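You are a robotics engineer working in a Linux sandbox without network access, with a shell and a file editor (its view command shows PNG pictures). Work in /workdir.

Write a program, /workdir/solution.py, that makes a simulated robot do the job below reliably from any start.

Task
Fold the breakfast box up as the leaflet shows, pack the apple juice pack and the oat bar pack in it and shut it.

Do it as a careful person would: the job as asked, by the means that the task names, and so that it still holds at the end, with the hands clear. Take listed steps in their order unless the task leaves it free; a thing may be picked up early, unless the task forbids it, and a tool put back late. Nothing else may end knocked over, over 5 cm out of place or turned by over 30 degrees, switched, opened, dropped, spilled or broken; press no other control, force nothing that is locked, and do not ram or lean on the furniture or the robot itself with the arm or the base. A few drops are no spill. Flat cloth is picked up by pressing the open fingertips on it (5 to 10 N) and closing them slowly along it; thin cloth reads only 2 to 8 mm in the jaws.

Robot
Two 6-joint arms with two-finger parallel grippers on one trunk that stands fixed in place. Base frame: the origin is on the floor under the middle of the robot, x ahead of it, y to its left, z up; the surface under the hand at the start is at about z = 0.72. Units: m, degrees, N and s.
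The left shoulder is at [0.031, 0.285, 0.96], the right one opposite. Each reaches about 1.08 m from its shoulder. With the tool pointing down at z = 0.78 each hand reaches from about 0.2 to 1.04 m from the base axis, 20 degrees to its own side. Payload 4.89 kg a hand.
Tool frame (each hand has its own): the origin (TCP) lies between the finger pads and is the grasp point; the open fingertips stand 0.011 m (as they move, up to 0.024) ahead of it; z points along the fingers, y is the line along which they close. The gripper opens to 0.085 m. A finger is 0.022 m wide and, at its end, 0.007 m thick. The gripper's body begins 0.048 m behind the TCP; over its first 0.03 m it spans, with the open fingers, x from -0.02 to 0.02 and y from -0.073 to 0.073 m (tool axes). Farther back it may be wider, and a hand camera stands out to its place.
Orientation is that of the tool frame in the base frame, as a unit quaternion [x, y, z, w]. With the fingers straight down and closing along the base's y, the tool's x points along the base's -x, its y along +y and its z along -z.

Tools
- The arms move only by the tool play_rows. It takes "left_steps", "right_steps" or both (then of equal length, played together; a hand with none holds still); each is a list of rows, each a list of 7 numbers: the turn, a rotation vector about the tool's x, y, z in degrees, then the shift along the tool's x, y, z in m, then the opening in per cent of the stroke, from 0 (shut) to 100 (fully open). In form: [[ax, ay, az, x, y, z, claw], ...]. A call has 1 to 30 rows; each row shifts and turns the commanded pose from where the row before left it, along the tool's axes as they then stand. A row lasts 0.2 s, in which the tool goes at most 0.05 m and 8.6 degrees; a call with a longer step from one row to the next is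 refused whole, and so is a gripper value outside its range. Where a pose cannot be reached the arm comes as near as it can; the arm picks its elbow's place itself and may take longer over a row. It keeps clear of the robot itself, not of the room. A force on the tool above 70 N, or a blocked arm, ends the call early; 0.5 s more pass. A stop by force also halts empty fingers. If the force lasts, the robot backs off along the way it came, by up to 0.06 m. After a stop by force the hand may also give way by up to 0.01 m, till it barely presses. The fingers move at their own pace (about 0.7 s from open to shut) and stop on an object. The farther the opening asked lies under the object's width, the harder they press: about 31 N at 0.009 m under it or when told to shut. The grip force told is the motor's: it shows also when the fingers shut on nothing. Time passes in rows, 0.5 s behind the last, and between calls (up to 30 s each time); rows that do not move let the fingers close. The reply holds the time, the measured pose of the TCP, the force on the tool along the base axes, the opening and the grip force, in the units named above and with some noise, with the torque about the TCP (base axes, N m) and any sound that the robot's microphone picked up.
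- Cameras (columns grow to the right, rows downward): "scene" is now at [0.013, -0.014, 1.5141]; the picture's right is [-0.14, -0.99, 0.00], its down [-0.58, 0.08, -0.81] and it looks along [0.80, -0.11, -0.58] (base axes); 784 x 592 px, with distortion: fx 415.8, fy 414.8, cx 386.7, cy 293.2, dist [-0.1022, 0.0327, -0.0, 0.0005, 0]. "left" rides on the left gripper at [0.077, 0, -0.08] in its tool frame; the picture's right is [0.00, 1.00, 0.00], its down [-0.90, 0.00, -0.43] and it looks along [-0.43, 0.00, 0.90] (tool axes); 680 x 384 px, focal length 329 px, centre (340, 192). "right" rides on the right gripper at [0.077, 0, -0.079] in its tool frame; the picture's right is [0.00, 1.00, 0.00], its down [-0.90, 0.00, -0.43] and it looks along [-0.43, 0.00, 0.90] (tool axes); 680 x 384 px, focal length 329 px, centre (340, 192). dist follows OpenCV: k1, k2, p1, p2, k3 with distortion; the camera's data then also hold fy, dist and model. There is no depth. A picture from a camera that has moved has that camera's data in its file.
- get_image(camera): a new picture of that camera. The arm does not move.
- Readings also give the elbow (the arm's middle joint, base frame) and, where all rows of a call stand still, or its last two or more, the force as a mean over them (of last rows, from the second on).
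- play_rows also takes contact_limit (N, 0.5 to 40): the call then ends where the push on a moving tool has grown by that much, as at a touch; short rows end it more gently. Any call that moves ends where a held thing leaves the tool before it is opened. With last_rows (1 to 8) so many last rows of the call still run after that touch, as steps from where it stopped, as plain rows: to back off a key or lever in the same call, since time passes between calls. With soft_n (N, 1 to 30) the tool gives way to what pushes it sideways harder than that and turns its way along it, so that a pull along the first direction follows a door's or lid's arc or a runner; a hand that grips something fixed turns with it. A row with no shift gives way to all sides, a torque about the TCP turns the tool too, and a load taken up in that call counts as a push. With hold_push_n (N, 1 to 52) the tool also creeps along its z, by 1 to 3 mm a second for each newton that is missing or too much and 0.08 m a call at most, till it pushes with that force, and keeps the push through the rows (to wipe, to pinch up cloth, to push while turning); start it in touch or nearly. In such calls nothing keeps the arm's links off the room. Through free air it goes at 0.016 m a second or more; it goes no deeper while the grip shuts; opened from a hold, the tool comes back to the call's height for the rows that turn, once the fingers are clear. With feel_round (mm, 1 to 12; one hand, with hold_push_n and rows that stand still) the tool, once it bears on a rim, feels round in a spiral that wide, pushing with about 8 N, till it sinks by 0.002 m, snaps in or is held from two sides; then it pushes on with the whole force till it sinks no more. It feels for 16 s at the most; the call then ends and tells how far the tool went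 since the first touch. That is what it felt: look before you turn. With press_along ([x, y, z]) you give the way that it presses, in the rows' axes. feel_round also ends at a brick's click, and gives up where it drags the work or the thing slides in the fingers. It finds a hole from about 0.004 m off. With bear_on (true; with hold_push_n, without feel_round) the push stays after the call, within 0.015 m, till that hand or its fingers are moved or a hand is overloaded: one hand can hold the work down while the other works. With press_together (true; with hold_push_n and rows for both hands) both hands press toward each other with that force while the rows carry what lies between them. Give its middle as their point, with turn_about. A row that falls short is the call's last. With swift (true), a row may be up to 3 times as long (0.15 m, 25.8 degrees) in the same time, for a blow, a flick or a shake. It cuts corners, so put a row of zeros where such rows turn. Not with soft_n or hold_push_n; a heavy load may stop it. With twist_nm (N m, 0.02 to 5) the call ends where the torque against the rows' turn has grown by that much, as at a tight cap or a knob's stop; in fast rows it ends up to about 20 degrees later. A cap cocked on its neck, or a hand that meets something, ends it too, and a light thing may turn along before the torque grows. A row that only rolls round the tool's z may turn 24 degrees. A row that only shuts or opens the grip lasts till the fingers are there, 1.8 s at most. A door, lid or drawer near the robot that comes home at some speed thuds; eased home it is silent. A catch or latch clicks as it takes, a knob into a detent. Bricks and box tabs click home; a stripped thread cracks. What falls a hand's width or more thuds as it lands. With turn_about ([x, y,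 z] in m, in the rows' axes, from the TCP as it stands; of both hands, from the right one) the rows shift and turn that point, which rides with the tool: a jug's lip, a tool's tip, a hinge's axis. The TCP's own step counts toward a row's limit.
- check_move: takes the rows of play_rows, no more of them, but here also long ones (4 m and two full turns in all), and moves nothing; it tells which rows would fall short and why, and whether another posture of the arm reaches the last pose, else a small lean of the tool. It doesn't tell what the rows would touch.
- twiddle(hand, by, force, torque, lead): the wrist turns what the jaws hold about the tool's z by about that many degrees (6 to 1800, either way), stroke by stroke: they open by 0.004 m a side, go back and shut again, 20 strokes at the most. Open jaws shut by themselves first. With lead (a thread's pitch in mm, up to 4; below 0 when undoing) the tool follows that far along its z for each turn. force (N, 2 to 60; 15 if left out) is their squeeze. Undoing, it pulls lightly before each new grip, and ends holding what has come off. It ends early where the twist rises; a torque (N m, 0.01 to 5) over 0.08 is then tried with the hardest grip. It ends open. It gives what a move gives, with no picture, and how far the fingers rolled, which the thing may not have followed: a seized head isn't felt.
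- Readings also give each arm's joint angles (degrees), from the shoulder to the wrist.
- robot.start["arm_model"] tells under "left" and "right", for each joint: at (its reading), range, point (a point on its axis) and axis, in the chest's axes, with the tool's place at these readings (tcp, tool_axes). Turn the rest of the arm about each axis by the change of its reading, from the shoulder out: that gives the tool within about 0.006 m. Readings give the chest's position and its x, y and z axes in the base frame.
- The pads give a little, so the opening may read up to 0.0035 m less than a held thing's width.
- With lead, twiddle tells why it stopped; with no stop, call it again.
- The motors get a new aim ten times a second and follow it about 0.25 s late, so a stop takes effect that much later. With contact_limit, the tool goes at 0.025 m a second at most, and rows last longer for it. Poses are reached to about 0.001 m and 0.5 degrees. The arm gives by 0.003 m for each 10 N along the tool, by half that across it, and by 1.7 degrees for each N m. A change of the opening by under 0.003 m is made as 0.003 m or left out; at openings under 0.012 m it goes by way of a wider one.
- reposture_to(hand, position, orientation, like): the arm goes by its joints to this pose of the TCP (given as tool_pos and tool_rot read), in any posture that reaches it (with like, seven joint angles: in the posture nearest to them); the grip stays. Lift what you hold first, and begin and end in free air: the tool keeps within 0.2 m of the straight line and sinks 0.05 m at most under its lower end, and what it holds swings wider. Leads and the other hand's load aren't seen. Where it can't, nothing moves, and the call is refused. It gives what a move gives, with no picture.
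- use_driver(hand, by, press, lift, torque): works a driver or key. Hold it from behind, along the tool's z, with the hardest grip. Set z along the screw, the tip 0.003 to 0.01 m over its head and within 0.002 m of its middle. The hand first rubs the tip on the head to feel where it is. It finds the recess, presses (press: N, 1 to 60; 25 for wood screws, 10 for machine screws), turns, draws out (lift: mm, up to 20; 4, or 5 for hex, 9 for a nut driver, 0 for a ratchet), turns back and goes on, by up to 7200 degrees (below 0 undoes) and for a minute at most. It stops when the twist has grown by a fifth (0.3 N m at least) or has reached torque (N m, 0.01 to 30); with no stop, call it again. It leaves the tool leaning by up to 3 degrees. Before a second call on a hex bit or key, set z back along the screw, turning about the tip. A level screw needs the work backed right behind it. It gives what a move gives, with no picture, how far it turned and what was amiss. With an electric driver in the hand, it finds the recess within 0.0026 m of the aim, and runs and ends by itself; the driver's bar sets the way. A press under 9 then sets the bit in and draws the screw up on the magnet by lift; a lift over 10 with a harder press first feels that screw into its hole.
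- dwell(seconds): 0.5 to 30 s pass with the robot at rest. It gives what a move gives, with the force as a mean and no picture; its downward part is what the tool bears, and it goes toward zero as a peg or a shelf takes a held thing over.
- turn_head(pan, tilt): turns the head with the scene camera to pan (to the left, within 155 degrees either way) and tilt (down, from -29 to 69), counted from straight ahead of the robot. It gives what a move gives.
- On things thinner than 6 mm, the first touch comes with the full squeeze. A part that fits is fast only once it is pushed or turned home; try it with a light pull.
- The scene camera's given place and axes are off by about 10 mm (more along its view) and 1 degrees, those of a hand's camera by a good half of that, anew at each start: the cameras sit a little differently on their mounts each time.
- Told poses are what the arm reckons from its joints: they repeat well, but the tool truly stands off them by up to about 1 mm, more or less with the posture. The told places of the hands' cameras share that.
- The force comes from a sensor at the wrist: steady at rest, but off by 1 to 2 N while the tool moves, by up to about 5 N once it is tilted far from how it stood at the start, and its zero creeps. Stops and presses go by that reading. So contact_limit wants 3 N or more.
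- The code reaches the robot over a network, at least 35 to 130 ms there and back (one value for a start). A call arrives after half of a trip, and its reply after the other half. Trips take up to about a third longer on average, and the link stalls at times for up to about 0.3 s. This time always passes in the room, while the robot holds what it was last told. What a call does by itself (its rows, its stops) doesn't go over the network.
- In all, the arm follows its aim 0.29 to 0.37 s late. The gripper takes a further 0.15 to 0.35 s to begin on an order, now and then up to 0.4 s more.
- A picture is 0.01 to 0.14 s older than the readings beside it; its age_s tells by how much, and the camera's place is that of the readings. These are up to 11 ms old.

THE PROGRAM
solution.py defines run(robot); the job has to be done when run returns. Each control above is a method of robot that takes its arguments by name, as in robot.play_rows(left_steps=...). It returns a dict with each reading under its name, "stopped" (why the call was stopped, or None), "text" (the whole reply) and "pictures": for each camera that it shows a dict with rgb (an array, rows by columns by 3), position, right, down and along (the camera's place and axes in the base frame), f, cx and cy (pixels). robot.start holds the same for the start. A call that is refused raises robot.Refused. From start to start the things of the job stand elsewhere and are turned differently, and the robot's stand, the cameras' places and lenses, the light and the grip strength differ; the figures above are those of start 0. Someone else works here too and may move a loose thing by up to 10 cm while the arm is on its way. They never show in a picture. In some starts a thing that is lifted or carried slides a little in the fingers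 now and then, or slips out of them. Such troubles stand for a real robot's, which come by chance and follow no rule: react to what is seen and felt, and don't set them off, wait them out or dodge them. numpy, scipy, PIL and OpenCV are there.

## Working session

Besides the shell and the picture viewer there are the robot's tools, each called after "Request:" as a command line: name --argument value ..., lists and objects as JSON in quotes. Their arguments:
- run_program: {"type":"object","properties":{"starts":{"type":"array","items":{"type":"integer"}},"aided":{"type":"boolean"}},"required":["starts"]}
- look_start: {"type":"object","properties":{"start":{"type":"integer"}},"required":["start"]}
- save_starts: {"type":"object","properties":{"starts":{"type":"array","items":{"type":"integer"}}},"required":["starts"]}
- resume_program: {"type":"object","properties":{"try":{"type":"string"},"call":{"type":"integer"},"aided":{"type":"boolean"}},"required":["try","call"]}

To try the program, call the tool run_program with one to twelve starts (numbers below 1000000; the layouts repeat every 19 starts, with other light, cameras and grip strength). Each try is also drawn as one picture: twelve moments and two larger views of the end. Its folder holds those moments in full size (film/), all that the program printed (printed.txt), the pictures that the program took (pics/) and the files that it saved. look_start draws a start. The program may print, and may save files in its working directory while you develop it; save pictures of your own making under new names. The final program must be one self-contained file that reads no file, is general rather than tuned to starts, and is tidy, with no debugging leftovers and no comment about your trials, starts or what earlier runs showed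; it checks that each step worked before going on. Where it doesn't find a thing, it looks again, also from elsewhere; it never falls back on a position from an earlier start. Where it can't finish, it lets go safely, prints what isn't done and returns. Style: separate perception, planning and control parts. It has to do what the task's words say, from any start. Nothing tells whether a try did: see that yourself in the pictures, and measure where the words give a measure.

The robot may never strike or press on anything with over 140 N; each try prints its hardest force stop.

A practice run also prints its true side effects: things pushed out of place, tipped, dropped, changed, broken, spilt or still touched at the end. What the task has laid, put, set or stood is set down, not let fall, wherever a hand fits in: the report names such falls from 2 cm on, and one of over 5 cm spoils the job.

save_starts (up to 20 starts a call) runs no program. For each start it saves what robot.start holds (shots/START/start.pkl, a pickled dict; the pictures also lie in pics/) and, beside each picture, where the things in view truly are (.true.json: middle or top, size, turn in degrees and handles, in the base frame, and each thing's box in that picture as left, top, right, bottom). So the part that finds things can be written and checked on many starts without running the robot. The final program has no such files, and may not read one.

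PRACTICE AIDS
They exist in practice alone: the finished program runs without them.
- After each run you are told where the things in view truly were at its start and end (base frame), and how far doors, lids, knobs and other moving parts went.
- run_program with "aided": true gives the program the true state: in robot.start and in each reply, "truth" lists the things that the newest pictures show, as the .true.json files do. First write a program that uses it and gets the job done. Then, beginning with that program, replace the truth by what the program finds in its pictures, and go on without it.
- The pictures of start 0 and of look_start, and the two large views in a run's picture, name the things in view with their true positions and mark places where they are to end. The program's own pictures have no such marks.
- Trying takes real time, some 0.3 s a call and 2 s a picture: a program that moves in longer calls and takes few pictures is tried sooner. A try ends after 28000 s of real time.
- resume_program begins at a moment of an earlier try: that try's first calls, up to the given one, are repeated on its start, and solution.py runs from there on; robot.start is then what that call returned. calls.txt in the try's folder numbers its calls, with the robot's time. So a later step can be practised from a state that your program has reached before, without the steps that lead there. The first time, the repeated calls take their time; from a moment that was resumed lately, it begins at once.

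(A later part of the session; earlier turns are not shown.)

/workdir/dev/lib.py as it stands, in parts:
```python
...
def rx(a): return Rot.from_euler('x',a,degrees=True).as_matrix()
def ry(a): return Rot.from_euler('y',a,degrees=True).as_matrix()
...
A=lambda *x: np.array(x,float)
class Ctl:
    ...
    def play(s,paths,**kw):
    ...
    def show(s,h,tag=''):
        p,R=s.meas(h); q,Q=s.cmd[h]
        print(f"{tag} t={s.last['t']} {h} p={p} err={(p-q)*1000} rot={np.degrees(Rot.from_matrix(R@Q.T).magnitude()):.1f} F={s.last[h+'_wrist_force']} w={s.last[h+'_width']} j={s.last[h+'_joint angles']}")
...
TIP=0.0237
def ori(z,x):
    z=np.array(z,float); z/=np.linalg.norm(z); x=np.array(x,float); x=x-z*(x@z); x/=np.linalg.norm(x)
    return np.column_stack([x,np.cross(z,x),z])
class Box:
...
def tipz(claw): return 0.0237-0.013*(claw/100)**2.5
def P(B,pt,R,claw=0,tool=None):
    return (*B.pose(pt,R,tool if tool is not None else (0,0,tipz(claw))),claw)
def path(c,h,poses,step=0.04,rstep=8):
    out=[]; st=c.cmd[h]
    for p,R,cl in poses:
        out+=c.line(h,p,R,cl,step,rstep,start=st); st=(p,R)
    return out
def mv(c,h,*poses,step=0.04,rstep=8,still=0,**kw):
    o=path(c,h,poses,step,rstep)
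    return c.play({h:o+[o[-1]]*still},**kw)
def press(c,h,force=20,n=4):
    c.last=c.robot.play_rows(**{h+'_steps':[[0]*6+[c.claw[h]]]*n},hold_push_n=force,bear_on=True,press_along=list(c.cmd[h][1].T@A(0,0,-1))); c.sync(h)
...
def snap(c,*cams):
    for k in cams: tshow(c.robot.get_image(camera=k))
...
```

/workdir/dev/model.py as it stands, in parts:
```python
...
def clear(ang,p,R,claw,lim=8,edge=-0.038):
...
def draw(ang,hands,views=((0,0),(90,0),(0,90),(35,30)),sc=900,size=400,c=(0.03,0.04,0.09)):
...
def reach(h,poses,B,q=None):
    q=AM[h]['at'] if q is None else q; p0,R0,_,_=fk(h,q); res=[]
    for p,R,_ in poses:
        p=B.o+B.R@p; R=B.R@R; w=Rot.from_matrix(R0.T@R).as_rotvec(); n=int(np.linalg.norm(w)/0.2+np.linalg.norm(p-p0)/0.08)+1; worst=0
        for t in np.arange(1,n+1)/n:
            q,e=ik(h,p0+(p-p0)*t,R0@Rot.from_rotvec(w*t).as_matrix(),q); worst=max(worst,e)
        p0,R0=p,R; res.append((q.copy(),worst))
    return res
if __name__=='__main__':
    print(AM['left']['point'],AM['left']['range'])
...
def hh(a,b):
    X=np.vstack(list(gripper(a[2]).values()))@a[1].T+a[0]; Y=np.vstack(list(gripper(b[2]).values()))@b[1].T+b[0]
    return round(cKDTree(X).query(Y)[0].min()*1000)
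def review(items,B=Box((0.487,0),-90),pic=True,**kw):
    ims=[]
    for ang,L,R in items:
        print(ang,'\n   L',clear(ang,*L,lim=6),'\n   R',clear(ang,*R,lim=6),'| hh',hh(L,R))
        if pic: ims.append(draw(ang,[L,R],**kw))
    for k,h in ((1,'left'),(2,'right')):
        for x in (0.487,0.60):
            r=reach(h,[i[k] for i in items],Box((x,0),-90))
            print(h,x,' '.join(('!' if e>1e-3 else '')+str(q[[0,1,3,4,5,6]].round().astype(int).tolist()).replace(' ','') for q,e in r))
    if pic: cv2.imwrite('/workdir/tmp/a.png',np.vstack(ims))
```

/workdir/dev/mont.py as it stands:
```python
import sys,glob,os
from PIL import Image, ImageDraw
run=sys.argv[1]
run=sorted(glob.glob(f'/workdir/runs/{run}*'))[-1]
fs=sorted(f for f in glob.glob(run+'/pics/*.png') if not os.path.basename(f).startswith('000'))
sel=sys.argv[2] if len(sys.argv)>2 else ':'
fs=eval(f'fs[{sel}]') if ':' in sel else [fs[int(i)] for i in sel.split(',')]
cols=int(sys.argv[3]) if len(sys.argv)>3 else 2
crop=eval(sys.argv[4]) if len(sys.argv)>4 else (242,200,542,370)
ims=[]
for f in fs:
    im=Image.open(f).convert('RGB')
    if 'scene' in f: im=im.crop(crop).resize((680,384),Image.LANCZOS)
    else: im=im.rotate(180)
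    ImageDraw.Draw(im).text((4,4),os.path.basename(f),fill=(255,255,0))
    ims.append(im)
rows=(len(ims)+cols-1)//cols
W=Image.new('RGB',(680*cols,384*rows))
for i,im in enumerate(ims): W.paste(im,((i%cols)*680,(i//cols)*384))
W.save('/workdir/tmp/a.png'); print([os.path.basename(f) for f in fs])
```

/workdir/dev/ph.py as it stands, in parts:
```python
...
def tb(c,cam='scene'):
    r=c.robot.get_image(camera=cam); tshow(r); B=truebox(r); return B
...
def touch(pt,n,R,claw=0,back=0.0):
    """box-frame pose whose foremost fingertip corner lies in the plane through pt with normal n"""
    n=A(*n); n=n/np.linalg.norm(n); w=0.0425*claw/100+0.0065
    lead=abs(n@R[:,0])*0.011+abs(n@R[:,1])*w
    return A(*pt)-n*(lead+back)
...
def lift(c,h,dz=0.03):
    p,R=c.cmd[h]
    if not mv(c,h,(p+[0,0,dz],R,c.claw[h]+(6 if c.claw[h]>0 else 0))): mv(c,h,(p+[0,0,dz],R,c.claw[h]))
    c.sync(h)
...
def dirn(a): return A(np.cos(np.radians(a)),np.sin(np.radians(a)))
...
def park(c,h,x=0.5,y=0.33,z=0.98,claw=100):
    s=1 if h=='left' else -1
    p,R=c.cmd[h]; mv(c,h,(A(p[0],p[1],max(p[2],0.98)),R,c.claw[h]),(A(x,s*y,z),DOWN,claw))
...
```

```bash
cd /workdir; tail -2 runs/046_start17/calls.txt; cat >> dev/ph.py <<'E'

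HINGE=A(0,0.059,0.0705)
def PL(B,lam,pt,R,claw=0,tool=None): return P(B,HINGE+rx(lam)@A(*pt),rx(lam)@R,claw,tool)
def lidpinch(B,s,lam,claw,back=0.0):
    R=ry(s*50)@ori([0,0,-1],[s,0,0])
    return PL(B,lam,A(s*0.056,0,0.104)-back*R[:,2],R,claw,(0,0,TIP))
def wingpose(B,s,lam,th,r=0.043,u=0.068):
    R=ry(s*62)@D
    t=np.radians(th); d=A(s*np.cos(t),-np.sin(t),0); n=A(-s*np.sin(t),-np.cos(t),0)
    return PL(B,lam,touch(A(s*0.082,0,u)+r*d,n,R,back=0.0015),R)
def flappinch(B,s,lam,ph,claw,back=0.0,obl=40):
    R=ry(s*obl)@ori([0,0,-1],[s,0,0])
    return PL(B,lam,A(0,0,0.1145)+rx(ph)@(A(s*0.03,0,0.025)-back*R[:,2]),rx(ph)@R,claw,(0,0,TIP))
def rimpose(B,s,dz=0,claw=55):
    R=ry(s*28)@ori([0,0,-1],[s,0,0])
    return P(B,[s*0.099,-0.003,0.0695+dz],R,claw)
def dY(a): return A(-np.sin(np.radians(a)),np.cos(np.radians(a)))
def straddle(B,lam,ph,a,b,X=0.02):
    """front fingertip on the flap at a from the ridge, back fingertip on the lid at b"""
    K=HINGE[1:]+0.1145*dY(lam)
    f=K+a*dY(lam+ph)-0.0015*dY(lam+ph+90); k=K-b*dY(lam)-0.0015*dY(lam+90)
    v=k-f; w=np.linalg.norm(v); m=(k+f)/2
    return P(B,[X,*m],rx(np.degrees(np.arctan2(v[1],v[0])))@ori([0,0,-1],[1,0,0]),min(100,w/0.085*100))
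E
cd dev; cat > t3.py <<'E'
from model import *
from ph import *
I=Box((0,0),0); I.o=A(0,0,0)
g={'bw':90,'l':-33,'fw':89,'rfe':90,'rbe':90,'lfe':90,'lbe':90,'row':90,'rwt':90,'riw':88,'low':90,'lwt':90,'liw':88}
def rev(items):
    for ang,L,R in items:
        G={**g,**ang}; print(ang,'\n   L',clear(G,*L,lim=7,edge=-1),'\n   R',clear(G,*R,lim=7,edge=-1),'| hh',hh(L,R))
    for k,h in ((1,'left'),(2,'right')):
        for x in (0.57,0.66):
            r=reach(h,[i[k] for i in items],Box((x,0),-90))
            print(h,x,' '.join(('!' if e>1e-3 else '')+str(q[[0,1,3,4,5,6]].round().astype(int).tolist()).replace(' ','') for q,e in r))
if __name__=='__main__':
  it=[({'rlw':max(t,0)},lidpinch(I,-1,-33,3),wingpose(I,1,-33,t)) for t in (-30,0,45,90,130,160)]
  it+=[({'rlw':90,'llw':max(t,0)},wingpose(I,-1,-33,t),lidpinch(I,1,-33,3)) for t in (0,160)]
  it+=[({'rlw':90,'llw':90,'tf':t},rimpose(I,-1),flappinch(I,1,-33,t,3)) for t in (0,45,80,95)]
  rev(it)
  cv2.imwrite('/workdir/tmp/a.png',np.vstack([draw({**g,**a},[L,R],c=(0,0.04,0.16),sc=700) for a,L,R in (it[1],it[5],it[-1])]))
E
python3 t3.py
```

```text
199 373.1 s play_rows
200 373.2 s get_image
{'rlw': 0} 
   L pad+/l:0 pad+/tf:0 pad-/l:0 pad-/tf:0 link+/tf:2 link-/tf:2 pad+/llw:4 pad-/llw:4 fing+/l:6 fing+/tf:6 fing-/l:6 fing-/tf:6 
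   R  | hh 164
{'rlw': 0} 
   L pad+/l:0 pad+/tf:0 pad-/l:0 pad-/tf:0 link+/tf:2 link-/tf:2 pad+/llw:4 pad-/llw:4 fing+/l:6 fing+/tf:6 fing-/l:6 fing-/tf:6 
   R pad+/rlw:0 pad-/rlw:0 fing+/rlw:2 fing-/rlw:2 | hh 175
{'rlw': 45} 
   L pad+/l:0 pad+/tf:0 pad-/l:0 pad-/tf:0 link+/tf:2 link-/tf:2 pad+/llw:4 pad-/llw:4 fing+/l:6 fing+/tf:6 fing-/l:6 fing-/tf:6 
   R pad+/rlw:0 pad-/rlw:2 fing+/rlw:3 | hh 171
{'rlw': 90} 
   L pad+/l:0 pad+/tf:0 pad-/l:0 pad-/tf:0 link+/tf:2 link-/tf:2 pad+/llw:4 pad-/llw:4 fing+/l:6 fing+/tf:6 fing-/l:6 fing-/tf:6 
   R pad+/rlw:0 fing+/rlw:3 pad-/rlw:3 | hh 140
{'rlw': 130} 
   L pad+/l:0 pad+/tf:0 pad-/l:0 pad-/tf:0 link+/tf:2 link-/tf:2 pad+/llw:4 pad-/llw:4 fing+/l:6 fing+/tf:6 fing-/l:6 fing-/tf:6 
   R pad+/rlw:0 pad-/rlw:2 fing+/rlw:3 | hh 117
{'rlw': 160} 
   L pad+/l:0 pad+/tf:0 pad-/l:0 pad-/tf:0 link+/tf:2 link-/tf:2 pad+/llw:4 pad-/llw:4 fing+/l:6 fing+/tf:6 fing-/l:6 fing-/tf:6 
   R pad+/rlw:0 pad-/rlw:1 fing+/rlw:3 fing-/rlw:6 | hh 100
{'rlw': 90, 'llw': 0} 
   L pad+/llw:0 pad-/llw:0 fing+/llw:2 fing-/llw:2 
   R pad+/l:0 pad+/tf:0 pad-/l:0 pad-/tf:0 link+/tf:2 link-/tf:2 pad+/rlw:3 pad-/rlw:3 fing+/l:6 fing+/rlw:6 fing+/tf:6 fing-/l:6 fing-/tf:6 | hh 175
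{'rlw': 90, 'llw': 160} 
   L pad-/llw:0 pad+/llw:1 fing-/llw:3 fing+/llw:6 
   R pad+/l:0 pad+/tf:0 pad-/l:0 pad-/tf:0 link+/tf:2 link-/tf:2 pad+/rlw:3 pad-/rlw:3 fing+/l:6 fing+/rlw:6 fing+/tf:6 fing-/l:6 fing-/tf:6 | hh 100
{'rlw': 90, 'llw': 90, 'tf': 0} 
   L pad+/low:1 pad+/lwt:1 pad-/low:1 pad-/lwt:1 pad+/liw:4 pad-/liw:4 pad-/lfe:6 fing+/lwt:7 fing-/lwt:7 
   R pad+/tf:0 pad-/tf:0 link+/tf:1 link-/tf:1 fing+/tf:6 fing-/tf:6 | hh 164
{'rlw': 90, 'llw': 90, 'tf': 45} 
   L pad+/low:1 pad+/lwt:1 pad-/low:1 pad-/lwt:1 pad+/liw:4 pad-/liw:4 pad-/lfe:6 fing+/lwt:7 fing-/lwt:7 
   R pad+/tf:0 pad-/tf:0 link+/tf:1 link-/tf:1 fing+/tf:6 fing-/tf:6 | hh 153
{'rlw': 90, 'llw': 90, 'tf': 80} 
   L pad+/low:1 pad+/lwt:1 pad-/low:1 pad-/lwt:1 pad+/liw:4 pad-/liw:4 pad-/lfe:6 fing+/lwt:7 fing-/lwt:7 
   R pad+/tf:0 pad-/tf:0 link+/tf:1 link-/tf:1 fing+/tf:6 fing-/tf:6 | hh 144
{'rlw': 90, 'llw': 90, 'tf': 95} 
   L pad+/low:1 pad+/lwt:1 pad-/low:1 pad-/lwt:1 pad+/liw:4 pad-/liw:4 pad-/lfe:6 fing+/lwt:7 fing-/lwt:7 
   R link+/rlw:0 pad+/tf:0 pad-/tf:0 link+/tf:1 link-/tf:1 fing+/tf:6 fing-/tf:6 | hh 143
left 0.57 [2,44,75,89,39,-87] [2,44,75,89,39,-87] [2,44,75,89,39,-87] [2,44,75,89,39,-87] [2,44,75,89,39,-87] [2,44,75,89,39,-87] [-6,45,85,88,32,-10] [0,41,91,100,28,1] [7,28,116,148,62,-82] [7,28,116,148,62,-82] [7,28,116,148,62,-82] [7,28,116,148,62,-82]
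left 0.66 [2,57,51,77,39,-88] [2,57,51,77,39,-88] [2,57,51,77,39,-88] [2,57,51,77,39,-88] [2,57,51,77,39,-88] [2,57,51,77,39,-88] [-5,55,64,79,31,-9] [0,50,72,90,28,1] [6,36,101,141,62,-83] [6,36,101,141,62,-83] [6,36,101,141,62,-83] [6,36,101,141,62,-83]
right 0.57 [-5,47,82,89,31,-8] [-6,45,85,88,32,-10] [-6,40,91,89,32,-10] [-3,38,94,94,30,-5] [-1,38,93,97,29,-2] [0,41,91,100,28,1] [2,44,75,89,39,-87] [2,44,75,89,39,-87] [6,48,60,80,47,-83] [8,30,100,148,52,-80] [10,35,116,203,58,-82] [11,43,117,226,60,-84]
right 0.66 [-4,58,60,79,31,-7] [-5,55,64,79,31,-9] [-5,50,71,81,31,-9] [-3,47,75,86,30,-5] [-1,48,75,89,28,-2] [0,50,72,90,28,1] [2,57,51,77,39,-88] [2,57,51,77,39,-88] [6,65,28,64,47,-83] [7,39,83,140,52,-81] [9,42,101,194,57,-83] [9,48,103,216,58,-85]
```

View /workdir/tmp/a.png

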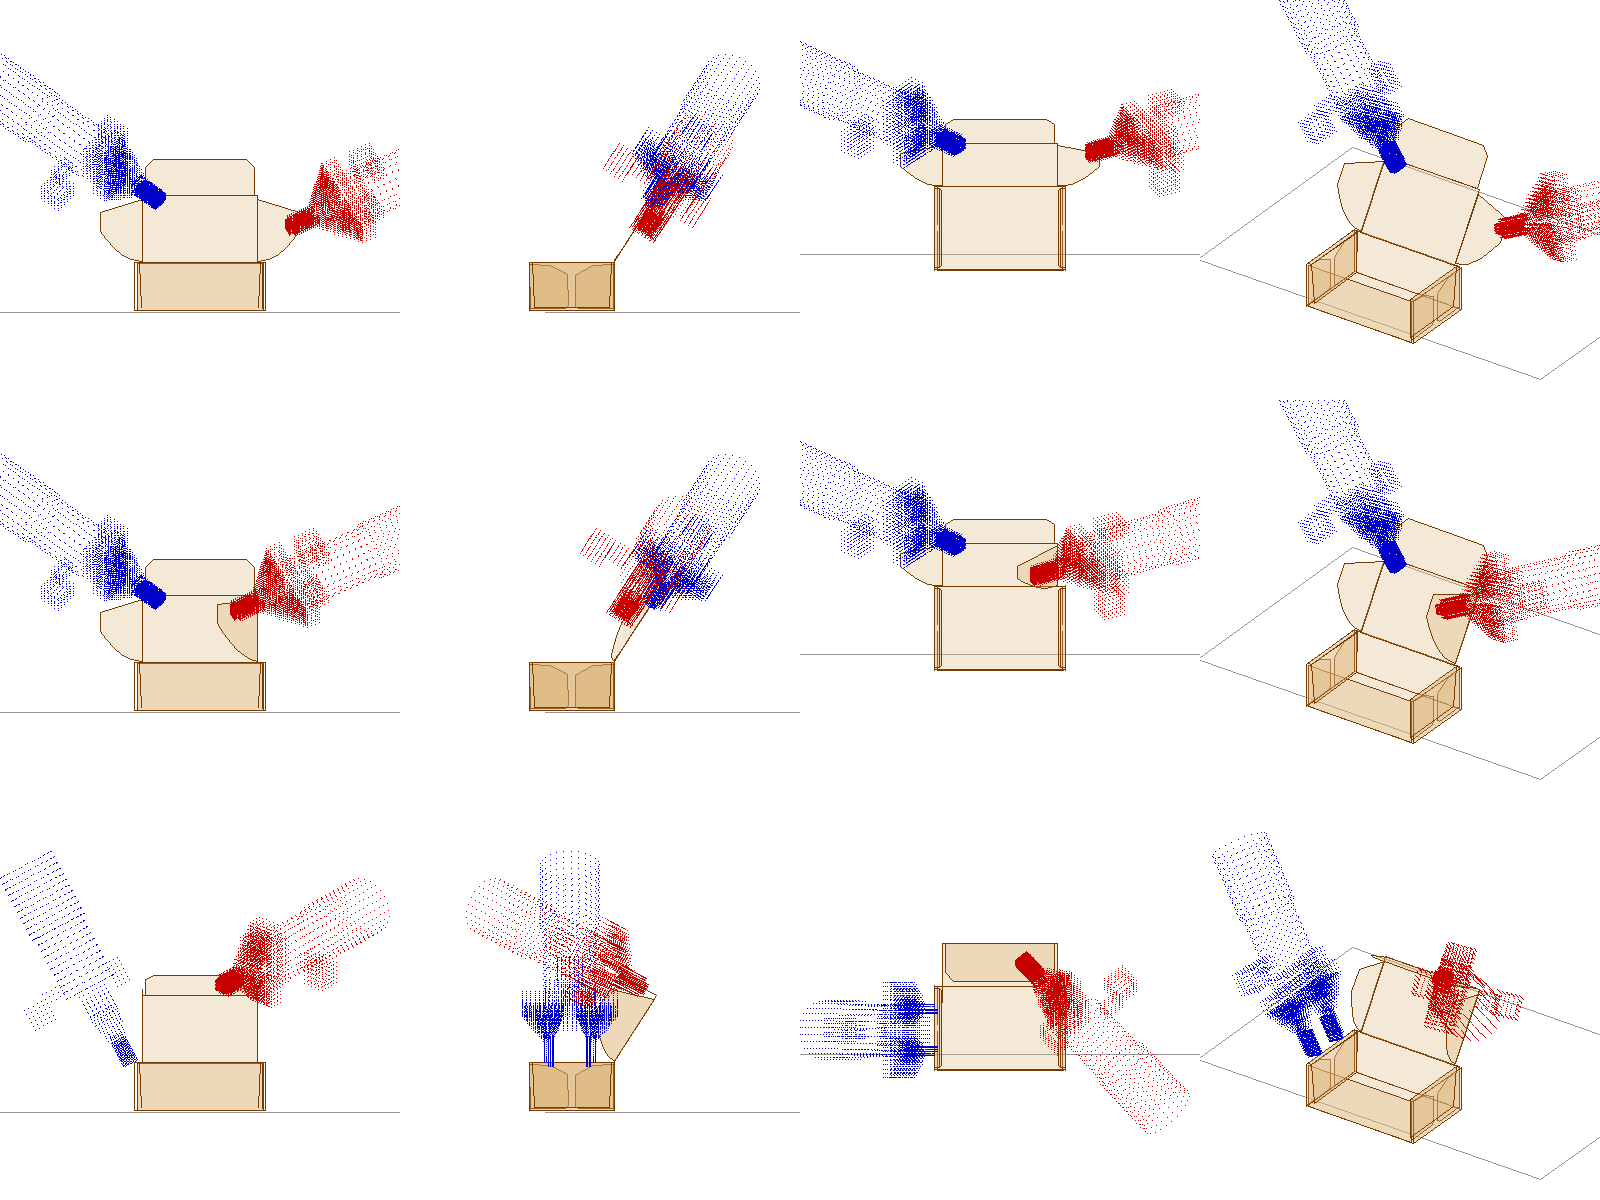

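```bash
cd /workdir; cat >> dev/ph.py <<'E'
def lidpinch(B,s,lam,claw,back=0.0):
    R=ry(s*42)@ori([0,0,-1],[s,0,0])
    return PL(B,lam,A(s*0.054,0,0.103)-back*R[:,2],R,claw,(0,0,TIP))
def wing(c,B,s,lam,top=158):
    h,o=('right','left') if s>0 else ('left','right')
    R=ry(s*62)@D
    c.play({o:path(c,o,[lidpinch(B,-s,lam,45,0.12),lidpinch(B,-s,lam,45,0.05)]),h:path(c,h,[PL(B,lam,[s*0.2,0.0,0.1],R),PL(B,lam,[s*0.19,0.035,0.085],R)])})
    mv(c,o,lidpinch(B,-s,lam,45),step=0.015); mv(c,o,lidpinch(B,-s,lam,0),still=3); c.show(o); snap(c,'scene')
    mv(c,h,PL(B,lam,[s*0.125,0.03,0.068],R),*[wingpose(B,s,lam,t) for t in (0,15,30,45,60,75,90,105,120,135,148,top)],step=0.03); c.show(h); snap(c,'scene')
    c.robot.dwell(seconds=5)
    mv(c,h,*[wingpose(B,s,lam,t) for t in (140,120,100,80,60)],PL(B,lam,[s*0.2,-0.04,0.1],R)); snap(c,'scene')
    mv(c,o,lidpinch(B,-s,lam,45),still=3); mv(c,o,lidpinch(B,-s,lam,45,0.12)); snap(c,'scene')
E
cat > solution.py <<'E'
import sys,os,time,pickle
sys.path.insert(0,'/workdir/dev')
from ph import *
def run(robot):
    c=Ctl(robot); B=tb(c)
    wing(c,B,1,-33); B=tb(c)
    wing(c,B,-1,-33)
E
```

```text
(no output)
```

Request:
resume_program --try "046_start17" --call 200 --aided true

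```text
start 17: the program ran to its end; ended at 422 s after 26 calls; force stops 0; side effects: none; picture: runs/047_start17/film.png
truly, at the start (base frame, m): breakfast box middle [0.597, 0.054, 0.721], turned -90.0 degrees; apple juice pack middle [0.688, 0.334, 0.736], turned 81.0 degrees; breakfast box inside top [0.601, 0.054, 0.723], turned -90.0 degrees; oat bar pack middle [0.837, -0.156, 0.729], turned 22.0 degrees; green hopper middle [0.64, 0.515, 0.767], turned -83.0 degrees; breakfast box right inner wall middle [0.596, -0.149, 0.721], turned to 0.0 degrees (shut 90.0, open 0.0); breakfast box right wall top middle [0.596, -0.112, 0.721], turned to 0.0 degrees (shut 90.0, open 0.0); hopper lid middle [0.535, 0.5, 0.733], turned -80.0 degrees; breakfast box left inner wall middle [0.598, 0.257, 0.721], turned to 0.0 degrees (shut 90.0, open 0.0); breakfast box right outer wall middle [0.596, -0.074, 0.721], turned to -0.0 degrees (shut 90.0, open 0.0); chute middle [0.63, 0.62, 0.762], turned -85.0 degrees; breakfast box left wall top middle [0.598, 0.22, 0.721], turned to 0.0 degrees (shut 90.0, open 0.0); breakfast box right back ear middle [0.688, -0.063, 0.721], turned to 0.0 degrees (shut 90.0, open 0.0); breakfast box right front ear middle [0.504, -0.062, 0.721], turned to -0.0 degrees (shut 90.0, open 0.0); paddle wheel middle [0.531, 0.603, 0.738], turned 8.0 degrees; breakfast box left outer wall middle [0.598, 0.182, 0.721], turned to -0.0 degrees (shut 90.0, open 0.0)
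truly, at the end (base frame, m): breakfast box middle [0.582, 0.001, 0.721], turned -89.0 degrees; apple juice pack middle [0.568, 0.001, 0.739], turned 91.0 degrees; breakfast box inside top [0.586, 0.001, 0.723], turned -89.0 degrees; oat bar pack middle [0.611, 0.002, 0.732], turned 91.0 degrees; breakfast box left lid wing middle [0.649, 0.083, 0.853], turned to 92.4 degrees (shut 90.0, open 0.0); breakfast box tuck flap middle [0.72, 0.004, 0.913], turned to 0.1 degrees (shut 90.0, open 0.0); breakfast box right lid wing middle [0.653, -0.079, 0.853], turned to 91.4 degrees (shut 90.0, open 0.0); breakfast box left wall top middle [0.58, 0.091, 0.791], turned to 90.4 degrees (shut 90.0, open 0.0); breakfast box left outer wall middle [0.58, 0.095, 0.756], turned to 89.6 degrees (shut 90.0, open 0.0); breakfast box lid middle [0.672, 0.003, 0.839], turned to -32.5 degrees (shut 90.0, open 0.0); breakfast box left inner wall middle [0.58, 0.087, 0.756], turned to 89.0 degrees (shut 90.0, open 0.0); breakfast box right wall top middle [0.584, -0.089, 0.79], turned to 93.1 degrees (shut 90.0, open 0.0); breakfast box back wall middle [0.641, 0.002, 0.756], turned to 89.7 degrees (shut 90.0, open 0.0); breakfast box right outer wall middle [0.584, -0.093, 0.756], turned to 89.6 degrees (shut 90.0, open 0.0); breakfast box right inner wall middle [0.584, -0.085, 0.756], turned to 86.3 degrees (shut 90.0, open 0.0); breakfast box front wall middle [0.523, 0.0, 0.756], turned to 90.6 degrees (shut 90.0, open 0.0)
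truly, parts that move: breakfast box right inner wall turns from 90 (shut) to 0 (open) degrees: 0 at the start, 0 to 86.3 on the way, 86.3 at the end; breakfast box right wall top turns from 90 (shut) to 0 (open) degrees: 0 at the start, 0 to 93.1 on the way, 93.1 at the end; breakfast box left inner wall turns from 90 (shut) to 0 (open) degrees: 0 at the start, 0 to 89 on the way, 89 at the end; breakfast box right outer wall turns from 90 (shut) to 0 (open) degrees: -0 at the start, -0 to 89.6 on the way, 89.6 at the end; breakfast box left wall top turns from 90 (shut) to 0 (open) degrees: 0 at the start, 0 to 90.4 on the way, 90.4 at the end; breakfast box right back ear turns from 90 (shut) to 0 (open) degrees: 0 at the start, 0 to 0 on the way, 0 at the end; breakfast box right front ear turns from 90 (shut) to 0 (open) degrees: -0 at the start, -0 to -0 on the way, -0 at the end; breakfast box left outer wall turns from 90 (shut) to 0 (open) degrees: -0 at the start, -0 to 89.6 on the way, 89.6 at the end
   box [0.582, 0.002, 0.721] -89.0 0 liw=89 low=90 lwt=90 riw=86 row=90 rwt=93
 t=380.6 l p=[0.7053 0.0748 0.889 ] e=[-0.2  0.8 -2.7] r=0.4 F=[-1.0, 0.0, 1.2] w=0.0027
   box [0.582, 0.002, 0.721] -89.0 0 bw=90 fw=91 liw=89 low=90 lwt=90 l=-33 riw=86 row=90 rwt=93
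 t=384.4 r p=[ 0.6632 -0.0652  0.8738] e=[ 1.4 -0.7  1.7] r=0.3 F=[1.5, 1.5, 3.2] w=0.0
   box [0.582, 0.002, 0.722] -89.0 0 bw=90 fw=91 liw=89 low=90 lwt=90 l=-33 riw=86 rlw=156 row=90 rwt=93
   box [0.582, 0.002, 0.722] -89.0 0 bw=90 fw=91 liw=89 low=90 lwt=90 l=-33 riw=86 rlw=91 row=90 rwt=93
   box [0.582, 0.002, 0.721] -89.0 0 bw=90 fw=91 liw=89 low=90 lwt=90 l=-33 riw=86 rlw=91 row=90 rwt=93
   box [0.582, 0.002, 0.721] -89.0 0 bw=90 fw=91 liw=89 low=90 lwt=90 l=-33 riw=86 rlw=91 row=90 rwt=93
 t=405.4 r p=[ 0.7092 -0.0668  0.8938] e=[ 1.3 -1.1  2.1] r=0.4 F=[2.1, 2.0, 1.9] w=0.0027
   box [0.582, 0.002, 0.721] -89.0 0 bw=90 fw=91 liw=89 low=90 lwt=90 l=-32 riw=86 rlw=91 row=90 rwt=93
 t=409.2 l p=[0.6591 0.0718 0.8694] e=[-0.3  0.6 -2.7] r=0.5 F=[-2.5, 1.4, 1.4] w=0.0
   box [0.582, 0.0, 0.722] -89.0 0 bw=90 fw=91 liw=89 llw=158 low=90 lwt=90 l=-33 riw=86 rlw=91 row=90 rwt=93
   box [0.582, 0.001, 0.721] -89.0 0 bw=90 fw=91 liw=89 llw=92 low=90 lwt=90 l=-32 riw=86 rlw=91 row=90 rwt=93
   box [0.582, 0.001, 0.721] -89.0 0 bw=90 fw=91 liw=89 llw=92 low=90 lwt=90 l=-32 riw=86 rlw=91 row=90 rwt=93
```

```bash
cd /workdir; tail -1 runs/047_start17/calls.txt; cat >> dev/ph.py <<'E'
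def vee(B,k,t,w,X=0.0,obl=40):
    """back fingertip corner at k=(Y,z); the front one w away, the pair tilted by t"""
    R=rx(t)@ry(obl)@ori([0,0,-1],[1,0,0]); cl=min(100,w/0.085*100)
    m=k-w/2*dirn(t)
    return P(B,[X,*m],R,cl,(0.011,0,tipz(cl)))
def onlid(lam,b): return HINGE[1:]+(0.1145-b)*dY(lam)-0.0015*dY(lam+90)
def onflap(lam,ph,a): return HINGE[1:]+0.1145*dY(lam)+a*dY(lam+ph)-0.0015*dY(lam+ph+90)
def straddle(B,lam,ph,a,b):
    k=onlid(lam,b); v=k-onflap(lam,ph,a)
    return vee(B,k,np.degrees(np.arctan2(v[1],v[0])),np.linalg.norm(v))
def closing(B,lam0=-33):
    o=[(lam0,54,vee(B,onlid(lam0,0.014)+[0.03,0.03],-50,0.085)),(lam0,54,vee(B,onlid(lam0,0.014)+[0.012,-0.002],-50,0.085))]
    o+=[(l,54,vee(B,onlid(l,np.interp(l,[-30,20],[0.014,0.028])),np.interp(l,[0,35],[-50,-42]),0.085)) for l in (-33,-20,-10,0,10,20,30,36)]
    o+=[(38,54,vee(B,onlid(38,0.028),-38,0.068))]
    o+=[(l,p,straddle(B,l,p,a,0.028)) for l,p,a in ((40,60,0.038),(41,75,0.037),(42,90,0.036),(44,103,0.035),(47,114,0.035),(52,115,0.035),(57,115,0.035),(62,114,0.034),(66,110,0.033))]
    o+=[(l,90,vee(B,onlid(l,0.028),t,w)) for l,t,w in ((68,4,0.056),(72,-4,0.058),(78,-12,0.058),(85,-12,0.055),(92,-10,0.05))]
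    return o
def flap(c,B,lam,top=92):
    f=lambda ph,cl,back=0:flappinch(B,1,lam,ph,cl,back,30)
    c.play({'left':path(c,'left',[rimpose(B,-1,0.1),rimpose(B,-1,0.015)]),'right':path(c,'right',[f(0,45,0.09),f(0,45,0.06)])})
    mv(c,'left',rimpose(B,-1,0.002),step=0.004); press(c,'left',15); c.show('left'); B=tb(c)
    mv(c,'right',f(0,45),step=0.02); mv(c,'right',f(0,0),still=3); c.show('right')
    mv(c,'right',*[f(t,0) for t in np.linspace(0,top,14)[1:]]); c.show('right'); snap(c,'scene')
    c.robot.dwell(seconds=5)
    mv(c,'right',*[f(t,0) for t in np.linspace(top,0.587*top,7)[1:]]); mv(c,'right',f(0.587*top,45),still=3)
    mv(c,'right',f(0.587*top,45,0.06)); snap(c,'scene')
    return B
E
cd dev; cat > t4.py <<'E'
from t3 import *
it=[({'rlw':90,'llw':90,'tf':92},rimpose(I,-1),flappinch(I,1,-33,92,3,0,30))]
it+=[({'rlw':90,'llw':90,'tf':p,'l':l},rimpose(I,-1),R) for l,p,R in closing(I)]
for a,L,R in it: print(a['l'] if 'l' in a else '',a['tf'],round(R[2]),clear({**g,**a},*R,lim=7,edge=-1),'|',[x for x in clear({**g,**a},*L,lim=7,edge=-1).split() if 'llw' in x or '/l:' in x],hh(L,R))
for x in (0.57,0.66):
    r=reach('right',[i[2] for i in it],Box((x,0),-90))
    print(x,' '.join(('!' if e>1e-3 else '')+str(q[[0,1,3,4,5,6]].round().astype(int).tolist()).replace(' ','') for q,e in r[::2]))
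cv2.imwrite('/workdir/tmp/a.png',np.vstack([draw({**g,**a},[L,R],c=(0,0.04,0.13),sc=900,size=330) for a,L,R in (it[3],it[10],it[17],it[-1])]))
E
python3 t4.py
```

```text
226 422.1 s get_image
 92 3 pad+/tf:0 pad-/tf:0 link+/tf:1 link-/tf:1 fing+/tf:6 fing-/tf:6 | [] 142
-33 54 100  | [] 136
-33 54 100  | [] 113
-33 54 100 pad-/l:0 pad-/tf:5 palm/tf:7 | [] 108
-20 54 100 pad-/l:0 | [] 102
-10 54 100 pad-/l:0 | [] 98
0 54 100 pad-/l:0 pad+/tf:7 | [] 96
10 54 100 pad-/l:0 | [] 93
20 54 100 pad-/l:0 | ['pad+/llw:6'] 90
30 54 100 pad-/l:0 | ['pad+/llw:6'] 88
36 54 100 pad-/l:0 | ['pad+/llw:6'] 89
38 54 80 pad-/l:0 | ['pad+/llw:6'] 85
40 60 69 pad+/tf:0 pad-/l:0 | ['pad+/llw:6', 'pad-/llw:6'] 90
41 75 63 pad+/tf:0 pad-/l:0 | ['pad+/llw:6', 'pad-/llw:6'] 91
42 90 56 pad+/tf:0 pad-/l:0 | ['pad+/llw:6', 'pad-/llw:6'] 92
44 103 49 pad+/tf:0 pad-/l:0 | ['pad+/llw:6', 'pad-/llw:6'] 92
47 114 44 pad+/tf:0 pad-/l:0 | ['pad+/llw:6', 'pad-/llw:6'] 90
52 115 43 pad+/tf:0 pad-/l:0 | ['pad+/llw:6', 'pad-/llw:6'] 86
57 115 43 pad+/tf:0 pad-/l:0 | ['pad+/llw:6', 'pad-/llw:6'] 83
62 114 43 pad+/tf:0 pad-/l:0 | ['pad+/llw:6', 'pad-/llw:6'] 80
66 110 44 pad+/tf:0 pad-/l:0 | ['pad+/llw:6', 'pad-/llw:6'] 79
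68 90 66 pad-/l:0 | ['pad+/llw:6', 'pad-/llw:6'] 85
72 90 68 pad-/l:0 | ['pad+/llw:6', 'pad-/llw:6'] 82
78 90 68 pad-/l:0 fing-/l:6 | ['pad+/llw:6', 'pad-/llw:6'] 78
85 90 65 pad-/l:0 fing-/l:5 | ['pad+/llw:6', 'pad-/llw:6'] 75
92 90 59 pad-/l:0 fing-/l:3 | [] 73
0.57 [16,39,118,219,74,-82] [10,55,51,62,43,-81] [10,49,60,65,43,-80] [11,45,68,70,42,-80] [11,39,79,81,43,-78] [12,36,87,89,43,-77] [13,27,105,129,48,-73] [14,26,116,157,52,-72] [16,29,125,187,58,-72] [18,35,129,207,61,-73] [19,38,130,215,63,-73] [15,28,117,153,51,-71] [14,31,113,144,49,-72]
0.66 [13,44,104,211,72,-83] ![9,84,2,31,43,-82] [9,66,27,49,43,-82] [9,58,42,56,43,-81] [10,51,58,70,43,-80] [10,46,68,79,44,-79] [11,36,90,120,48,-75] [12,33,102,149,52,-74] [14,35,112,178,56,-75] [15,39,116,197,59,-76] [15,42,118,205,60,-76] [12,35,103,145,50,-74] [12,38,99,135,49,-74]
```

View /workdir/tmp/a.png

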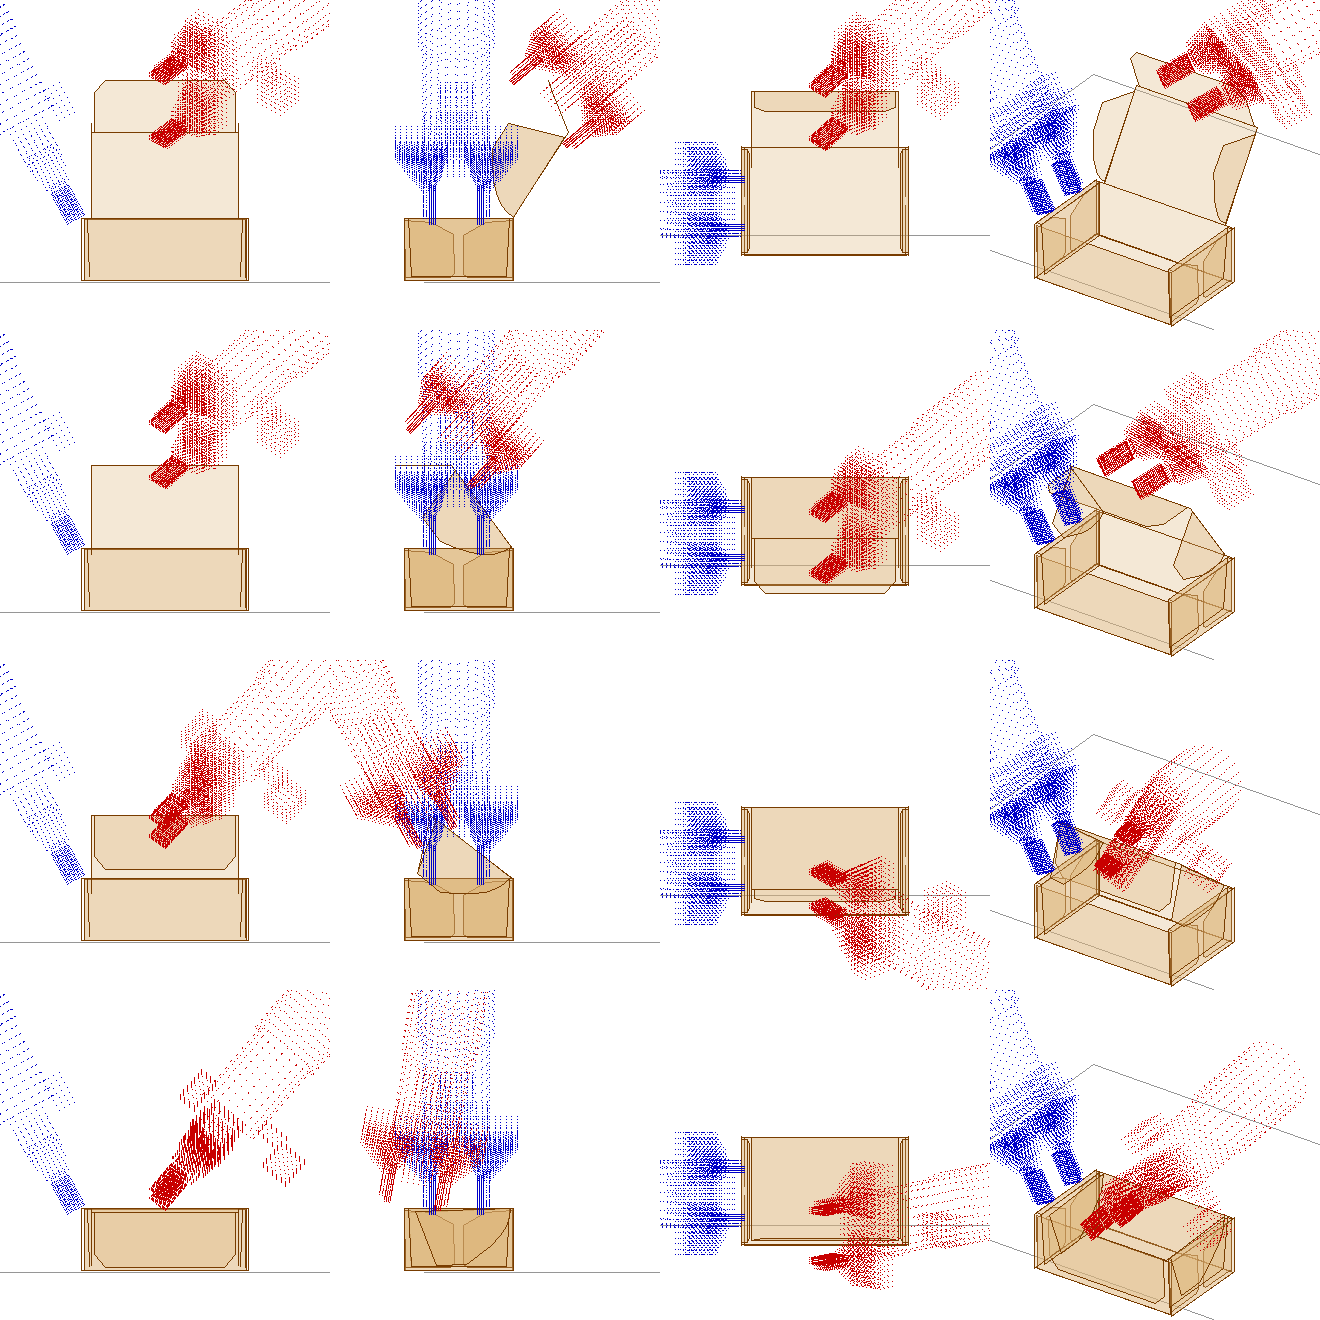

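```bash
cd /workdir; cat >> dev/ph.py <<'E'
def closing(B,lam0=-33):
    b=0.038
    o=[(lam0,54,vee(B,onlid(lam0,0.014)+[0.015,0.03],-46,0.085)),(lam0,54,vee(B,onlid(lam0,0.014)+[0.012,-0.002],-46,0.085))]
    o+=[(l,54,vee(B,onlid(l,np.interp(l,[-30,30],[0.014,b])),-46,0.085)) for l in (-33,-20,-10,0,10,20,30,36)]
    o+=[(38,54,vee(B,onlid(38,b),-42,0.078))]
    o+=[(l,p,straddle(B,l,p,a,b)) for l,p,a in ((40,60,0.038),(41,75,0.037),(42,90,0.036),(44,103,0.035),(47,114,0.035),(52,115,0.035),(57,115,0.035),(62,114,0.034),(66,110,0.033))]
    o+=[(l,90,vee(B,onlid(l,b),t,w)) for l,t,w in ((68,4,0.062),(72,-4,0.066),(78,-12,0.066),(85,-12,0.066),(91,-10,0.066))]
    return o
E
cat > solution.py <<'E'
import sys,os,time,pickle
sys.path.insert(0,'/workdir/dev')
from ph import *
def run(robot):
    c=Ctl(robot); B=tb(c); h='right'
    B=flap(c,B,-32.5)
    o=[p for _,_,p in closing(B)]
    mv(c,h,vee(B,A(0.1,0.26),-10,0.085))
    for a,b in ((0,3),(3,10),(10,16),(16,18),(18,20),(20,23),(23,25)):
        mv(c,h,*o[a:b],step=0.012,rstep=5); c.show(h); snap(c,'scene')
    robot.dwell(seconds=8)
    p,R=c.cmd[h]; mv(c,h,(p+[0,0,0.06],R,c.claw[h]),step=0.01); snap(c,'scene')
    lift(c,'left'); park(c,'left'); park(c,'right'); robot.dwell(seconds=10); snap(c,'scene')
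E
```

```text
(no output)
```

Request:
resume_program --try "047_start17" --call 226 --aided true

```text
start 17: the program ran to its end; ended at 499 s after 37 calls; force stops 1, the hardest at 81 N; side effects: none; picture: runs/048_start17/film.png
truly, at the start (base frame, m): breakfast box middle [0.597, 0.054, 0.721], turned -90.0 degrees; apple juice pack middle [0.688, 0.334, 0.736], turned 81.0 degrees; breakfast box inside top [0.601, 0.054, 0.723], turned -90.0 degrees; oat bar pack middle [0.837, -0.156, 0.729], turned 22.0 degrees; green hopper middle [0.64, 0.515, 0.767], turned -83.0 degrees; breakfast box right inner wall middle [0.596, -0.149, 0.721], turned to 0.0 degrees (shut 90.0, open 0.0); breakfast box right wall top middle [0.596, -0.112, 0.721], turned to 0.0 degrees (shut 90.0, open 0.0); hopper lid middle [0.535, 0.5, 0.733], turned -80.0 degrees; breakfast box left inner wall middle [0.598, 0.257, 0.721], turned to 0.0 degrees (shut 90.0, open 0.0); breakfast box right outer wall middle [0.596, -0.074, 0.721], turned to -0.0 degrees (shut 90.0, open 0.0); chute middle [0.63, 0.62, 0.762], turned -85.0 degrees; breakfast box left wall top middle [0.598, 0.22, 0.721], turned to 0.0 degrees (shut 90.0, open 0.0); breakfast box right back ear middle [0.688, -0.063, 0.721], turned to 0.0 degrees (shut 90.0, open 0.0); breakfast box right front ear middle [0.504, -0.062, 0.721], turned to -0.0 degrees (shut 90.0, open 0.0); paddle wheel middle [0.531, 0.603, 0.738], turned 8.0 degrees; breakfast box left outer wall middle [0.598, 0.182, 0.721], turned to -0.0 degrees (shut 90.0, open 0.0)
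truly, at the end (base frame, m): breakfast box middle [0.613, 0.0, 0.721], turned -86.0 degrees; apple juice pack middle [0.595, -0.003, 0.739], turned 94.0 degrees; breakfast box inside top [0.617, 0.0, 0.723], turned -86.0 degrees; oat bar pack middle [0.641, 0.0, 0.732], turned 93.0 degrees; hopper lid middle [0.535, 0.5, 0.733], turned -80.0 degrees; green hopper middle [0.64, 0.515, 0.767], turned -83.0 degrees; breakfast box left lid wing middle [0.606, 0.08, 0.811], turned to 92.2 degrees (shut 90.0, open 0.0); breakfast box right lid wing middle [0.617, -0.082, 0.811], turned to 91.2 degrees (shut 90.0, open 0.0); breakfast box left wall top middle [0.607, 0.09, 0.791], turned to 90.2 degrees (shut 90.0, open 0.0); breakfast box right wall top middle [0.619, -0.09, 0.79], turned to 91.9 degrees (shut 90.0, open 0.0); breakfast box left outer wall middle [0.607, 0.093, 0.756], turned to 89.6 degrees (shut 90.0, open 0.0); breakfast box tuck flap middle [0.561, -0.004, 0.884], turned to 12.4 degrees (shut 90.0, open 0.0); breakfast box right outer wall middle [0.619, -0.094, 0.756], turned to 89.6 degrees (shut 90.0, open 0.0); breakfast box left inner wall middle [0.607, 0.086, 0.757], turned to 89.2 degrees (shut 90.0, open 0.0); breakfast box right inner wall middle [0.619, -0.086, 0.756], turned to 87.5 degrees (shut 90.0, open 0.0); paddle wheel middle [0.531, 0.603, 0.738], turned 8.0 degrees
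truly, parts that move: breakfast box right inner wall turns from 90 (shut) to 0 (open) degrees: 0 at the start, 0 to 87.5 on the way, 87.5 at the end; breakfast box right wall top turns from 90 (shut) to 0 (open) degrees: 0 at the start, 0 to 93.1 on the way, 91.9 at the end; breakfast box left inner wall turns from 90 (shut) to 0 (open) degrees: 0 at the start, 0 to 89.2 on the way, 89.2 at the end; breakfast box right outer wall turns from 90 (shut) to 0 (open) degrees: -0 at the start, -0 to 89.6 on the way, 89.6 at the end; breakfast box left wall top turns from 90 (shut) to 0 (open) degrees: 0 at the start, 0 to 90.4 on the way, 90.2 at the end; breakfast box right back ear turns from 90 (shut) to 0 (open) degrees: 0 at the start, 0 to 0 on the way, 0 at the end; breakfast box right front ear turns from 90 (shut) to 0 (open) degrees: -0 at the start, -0 to -0 on the way, -0 at the end; breakfast box left outer wall turns from 90 (shut) to 0 (open) degrees: -0 at the start, -0 to 89.6 on the way, 89.6 at the end
   box [0.582, 0.001, 0.721] -89.0 0 bw=90 fw=91 liw=89 llw=92 low=90 lwt=90 l=-32 riw=86 rlw=91 row=90 rwt=93
 t=429.8 l p=[0.5775 0.109  0.8069] e=[0. 0. 0.] r=0.0 F=[-2.4, 0.2, 14.5] w=0.048
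   box [0.582, 0.001, 0.721] -89.0 0 bw=90 fw=91 liw=89 llw=92 low=90 lwt=90 l=-32 riw=86 rlw=91 row=90 rwt=93
 t=434.4 r p=[ 0.7278 -0.0385  0.9251] e=[ 0.1 -0.2 -0.4] r=0.2 F=[1.4, 1.2, 1.2] w=0.0032
 t=437.7 r p=[ 0.6633 -0.04    0.9112] e=[-0.7 -0.6  1. ] r=0.2 F=[1.4, 2.0, 5.4] w=0.0027
   box [0.582, 0.001, 0.721] -89.0 0 bw=90 fw=91 liw=89 llw=92 low=90 lwt=90 l=-31 riw=86 rlw=91 row=90 rwt=93 tf=91
   box [0.582, 0.001, 0.721] -89.0 0 bw=91 fw=90 liw=89 llw=92 low=90 lwt=90 l=-34 riw=86 rlw=91 row=90 rwt=93 tf=52
 t=453.8 r p=[0.679  0.0044 0.9147] e=[ 0.6  0.2 -0.4] r=0.4 F=[2.0, 2.6, 1.9] w=0.0853
   box [0.582, 0.001, 0.721] -89.0 0 bw=91 fw=90 liw=89 llw=92 low=90 lwt=90 l=-34 riw=86 rlw=91 row=90 rwt=93 tf=52
 t=457.4 r p=[0.5877 0.0029 0.9093] e=[ 9.   0.4 14.9] r=6.3 F=[12.5, 4.1, 37.8] w=0.088
   box [0.582, 0.001, 0.721] -89.0 0 bw=91 fw=90 liw=89 llw=92 low=90 lwt=90 l=18 riw=86 rlw=91 row=90 rwt=93 tf=43
 t=461.2 r p=[ 0.5624 -0.0023  0.8729] e=[1.4 2.4 9.9] r=3.3 F=[-0.5, 8.2, 22.2] w=0.0675
   box [0.582, 0.001, 0.721] -89.0 0 bw=89 fw=90 liw=89 llw=92 low=90 lwt=90 l=32 riw=86 rlw=91 row=90 rwt=93 tf=99
 t=462.9 r p=[ 0.5498 -0.0025  0.8572] e=[0.  2.5 9.3] r=3.2 F=[-1.4, 8.5, 21.4] w=0.0673
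   box [0.582, 0.001, 0.721] -89.0 0 bw=90 fw=90 liw=89 llw=92 low=90 lwt=90 l=41 riw=86 rlw=91 row=90 rwt=93 tf=100
 t=464.1 r p=[ 0.5414 -0.0024  0.8442] e=[-0.8  2.5  9.5] r=3.5 F=[-3.7, 9.0, 22.3] w=0.0693
   box [0.582, 0.001, 0.721] -89.0 0 bw=89 fw=90 liw=89 llw=92 low=90 lwt=90 l=51 riw=86 rlw=91 row=90 rwt=93 tf=96
 t=466.8 r p=[0.541  0.0003 0.8559] e=[ 2.6  2.4 21.7] r=9.2 F=[-9.5, 7.0, 48.6] w=0.088
   box [0.583, 0.0, 0.722] -88.0 0 bw=84 fw=90 liw=89 llw=92 low=90 lwt=90 l=59 riw=87 rlw=91 row=90 rwt=93 tf=49
  STOP stopped in row 2 (right hand): the force on the tool passed its limit at 81 N (the readings are from after the stop); the commanded pose is 
 t=468.1 r p=[ 0.5358 -0.0008  0.8485] e=[0. 0. 0.] r=0.0 F=[2.5, 2.4, 1.3] w=0.0752
   box [0.611, 0.0, 0.721] -86.0 0 bw=90 fw=90 llw=92 low=90 lwt=90 l=70 rlw=91 row=90 rwt=92 tf=9
   box [0.613, 0.0, 0.721] -86.0 0 bw=90 fw=90 liw=89 llw=92 low=90 lwt=90 l=47 riw=88 rlw=91 row=90 rwt=92 tf=12
   box [0.613, 0.0, 0.721] -86.0 0 liw=89 llw=92 low=90 lwt=90 riw=88 rlw=91 row=90 rwt=92 tf=12
```

```bash
cd /workdir; python3 dev/mont.py 048 3:11 2 "(272,170,512,340)"; cat runs/048_start17/calls.txt | tail -38 | head -24
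```

```text
['291_scene.png', '296_scene.png', '299_scene.png', '301_scene.png', '303_scene.png', '305_scene.png', '307_scene.png', '309_scene.png']
226 422.1 s get_image
227 422.2 s get_image
228 426.7 s play_rows
229 428.2 s play_rows
230 429.8 s play_rows
231 429.9 s get_image
232 432.1 s play_rows
233 434.4 s play_rows
234 437.7 s play_rows
235 437.8 s get_image
236 443.5 s dwell
237 445.4 s play_rows
238 447.5 s play_rows
239 448.6 s play_rows
240 448.7 s get_image
241 450.5 s play_rows
242 453.8 s play_rows
243 453.9 s get_image
244 457.4 s play_rows
245 457.5 s get_image
246 461.2 s play_rows
247 461.3 s get_image
248 462.9 s play_rows
249 463.0 s get_image
```

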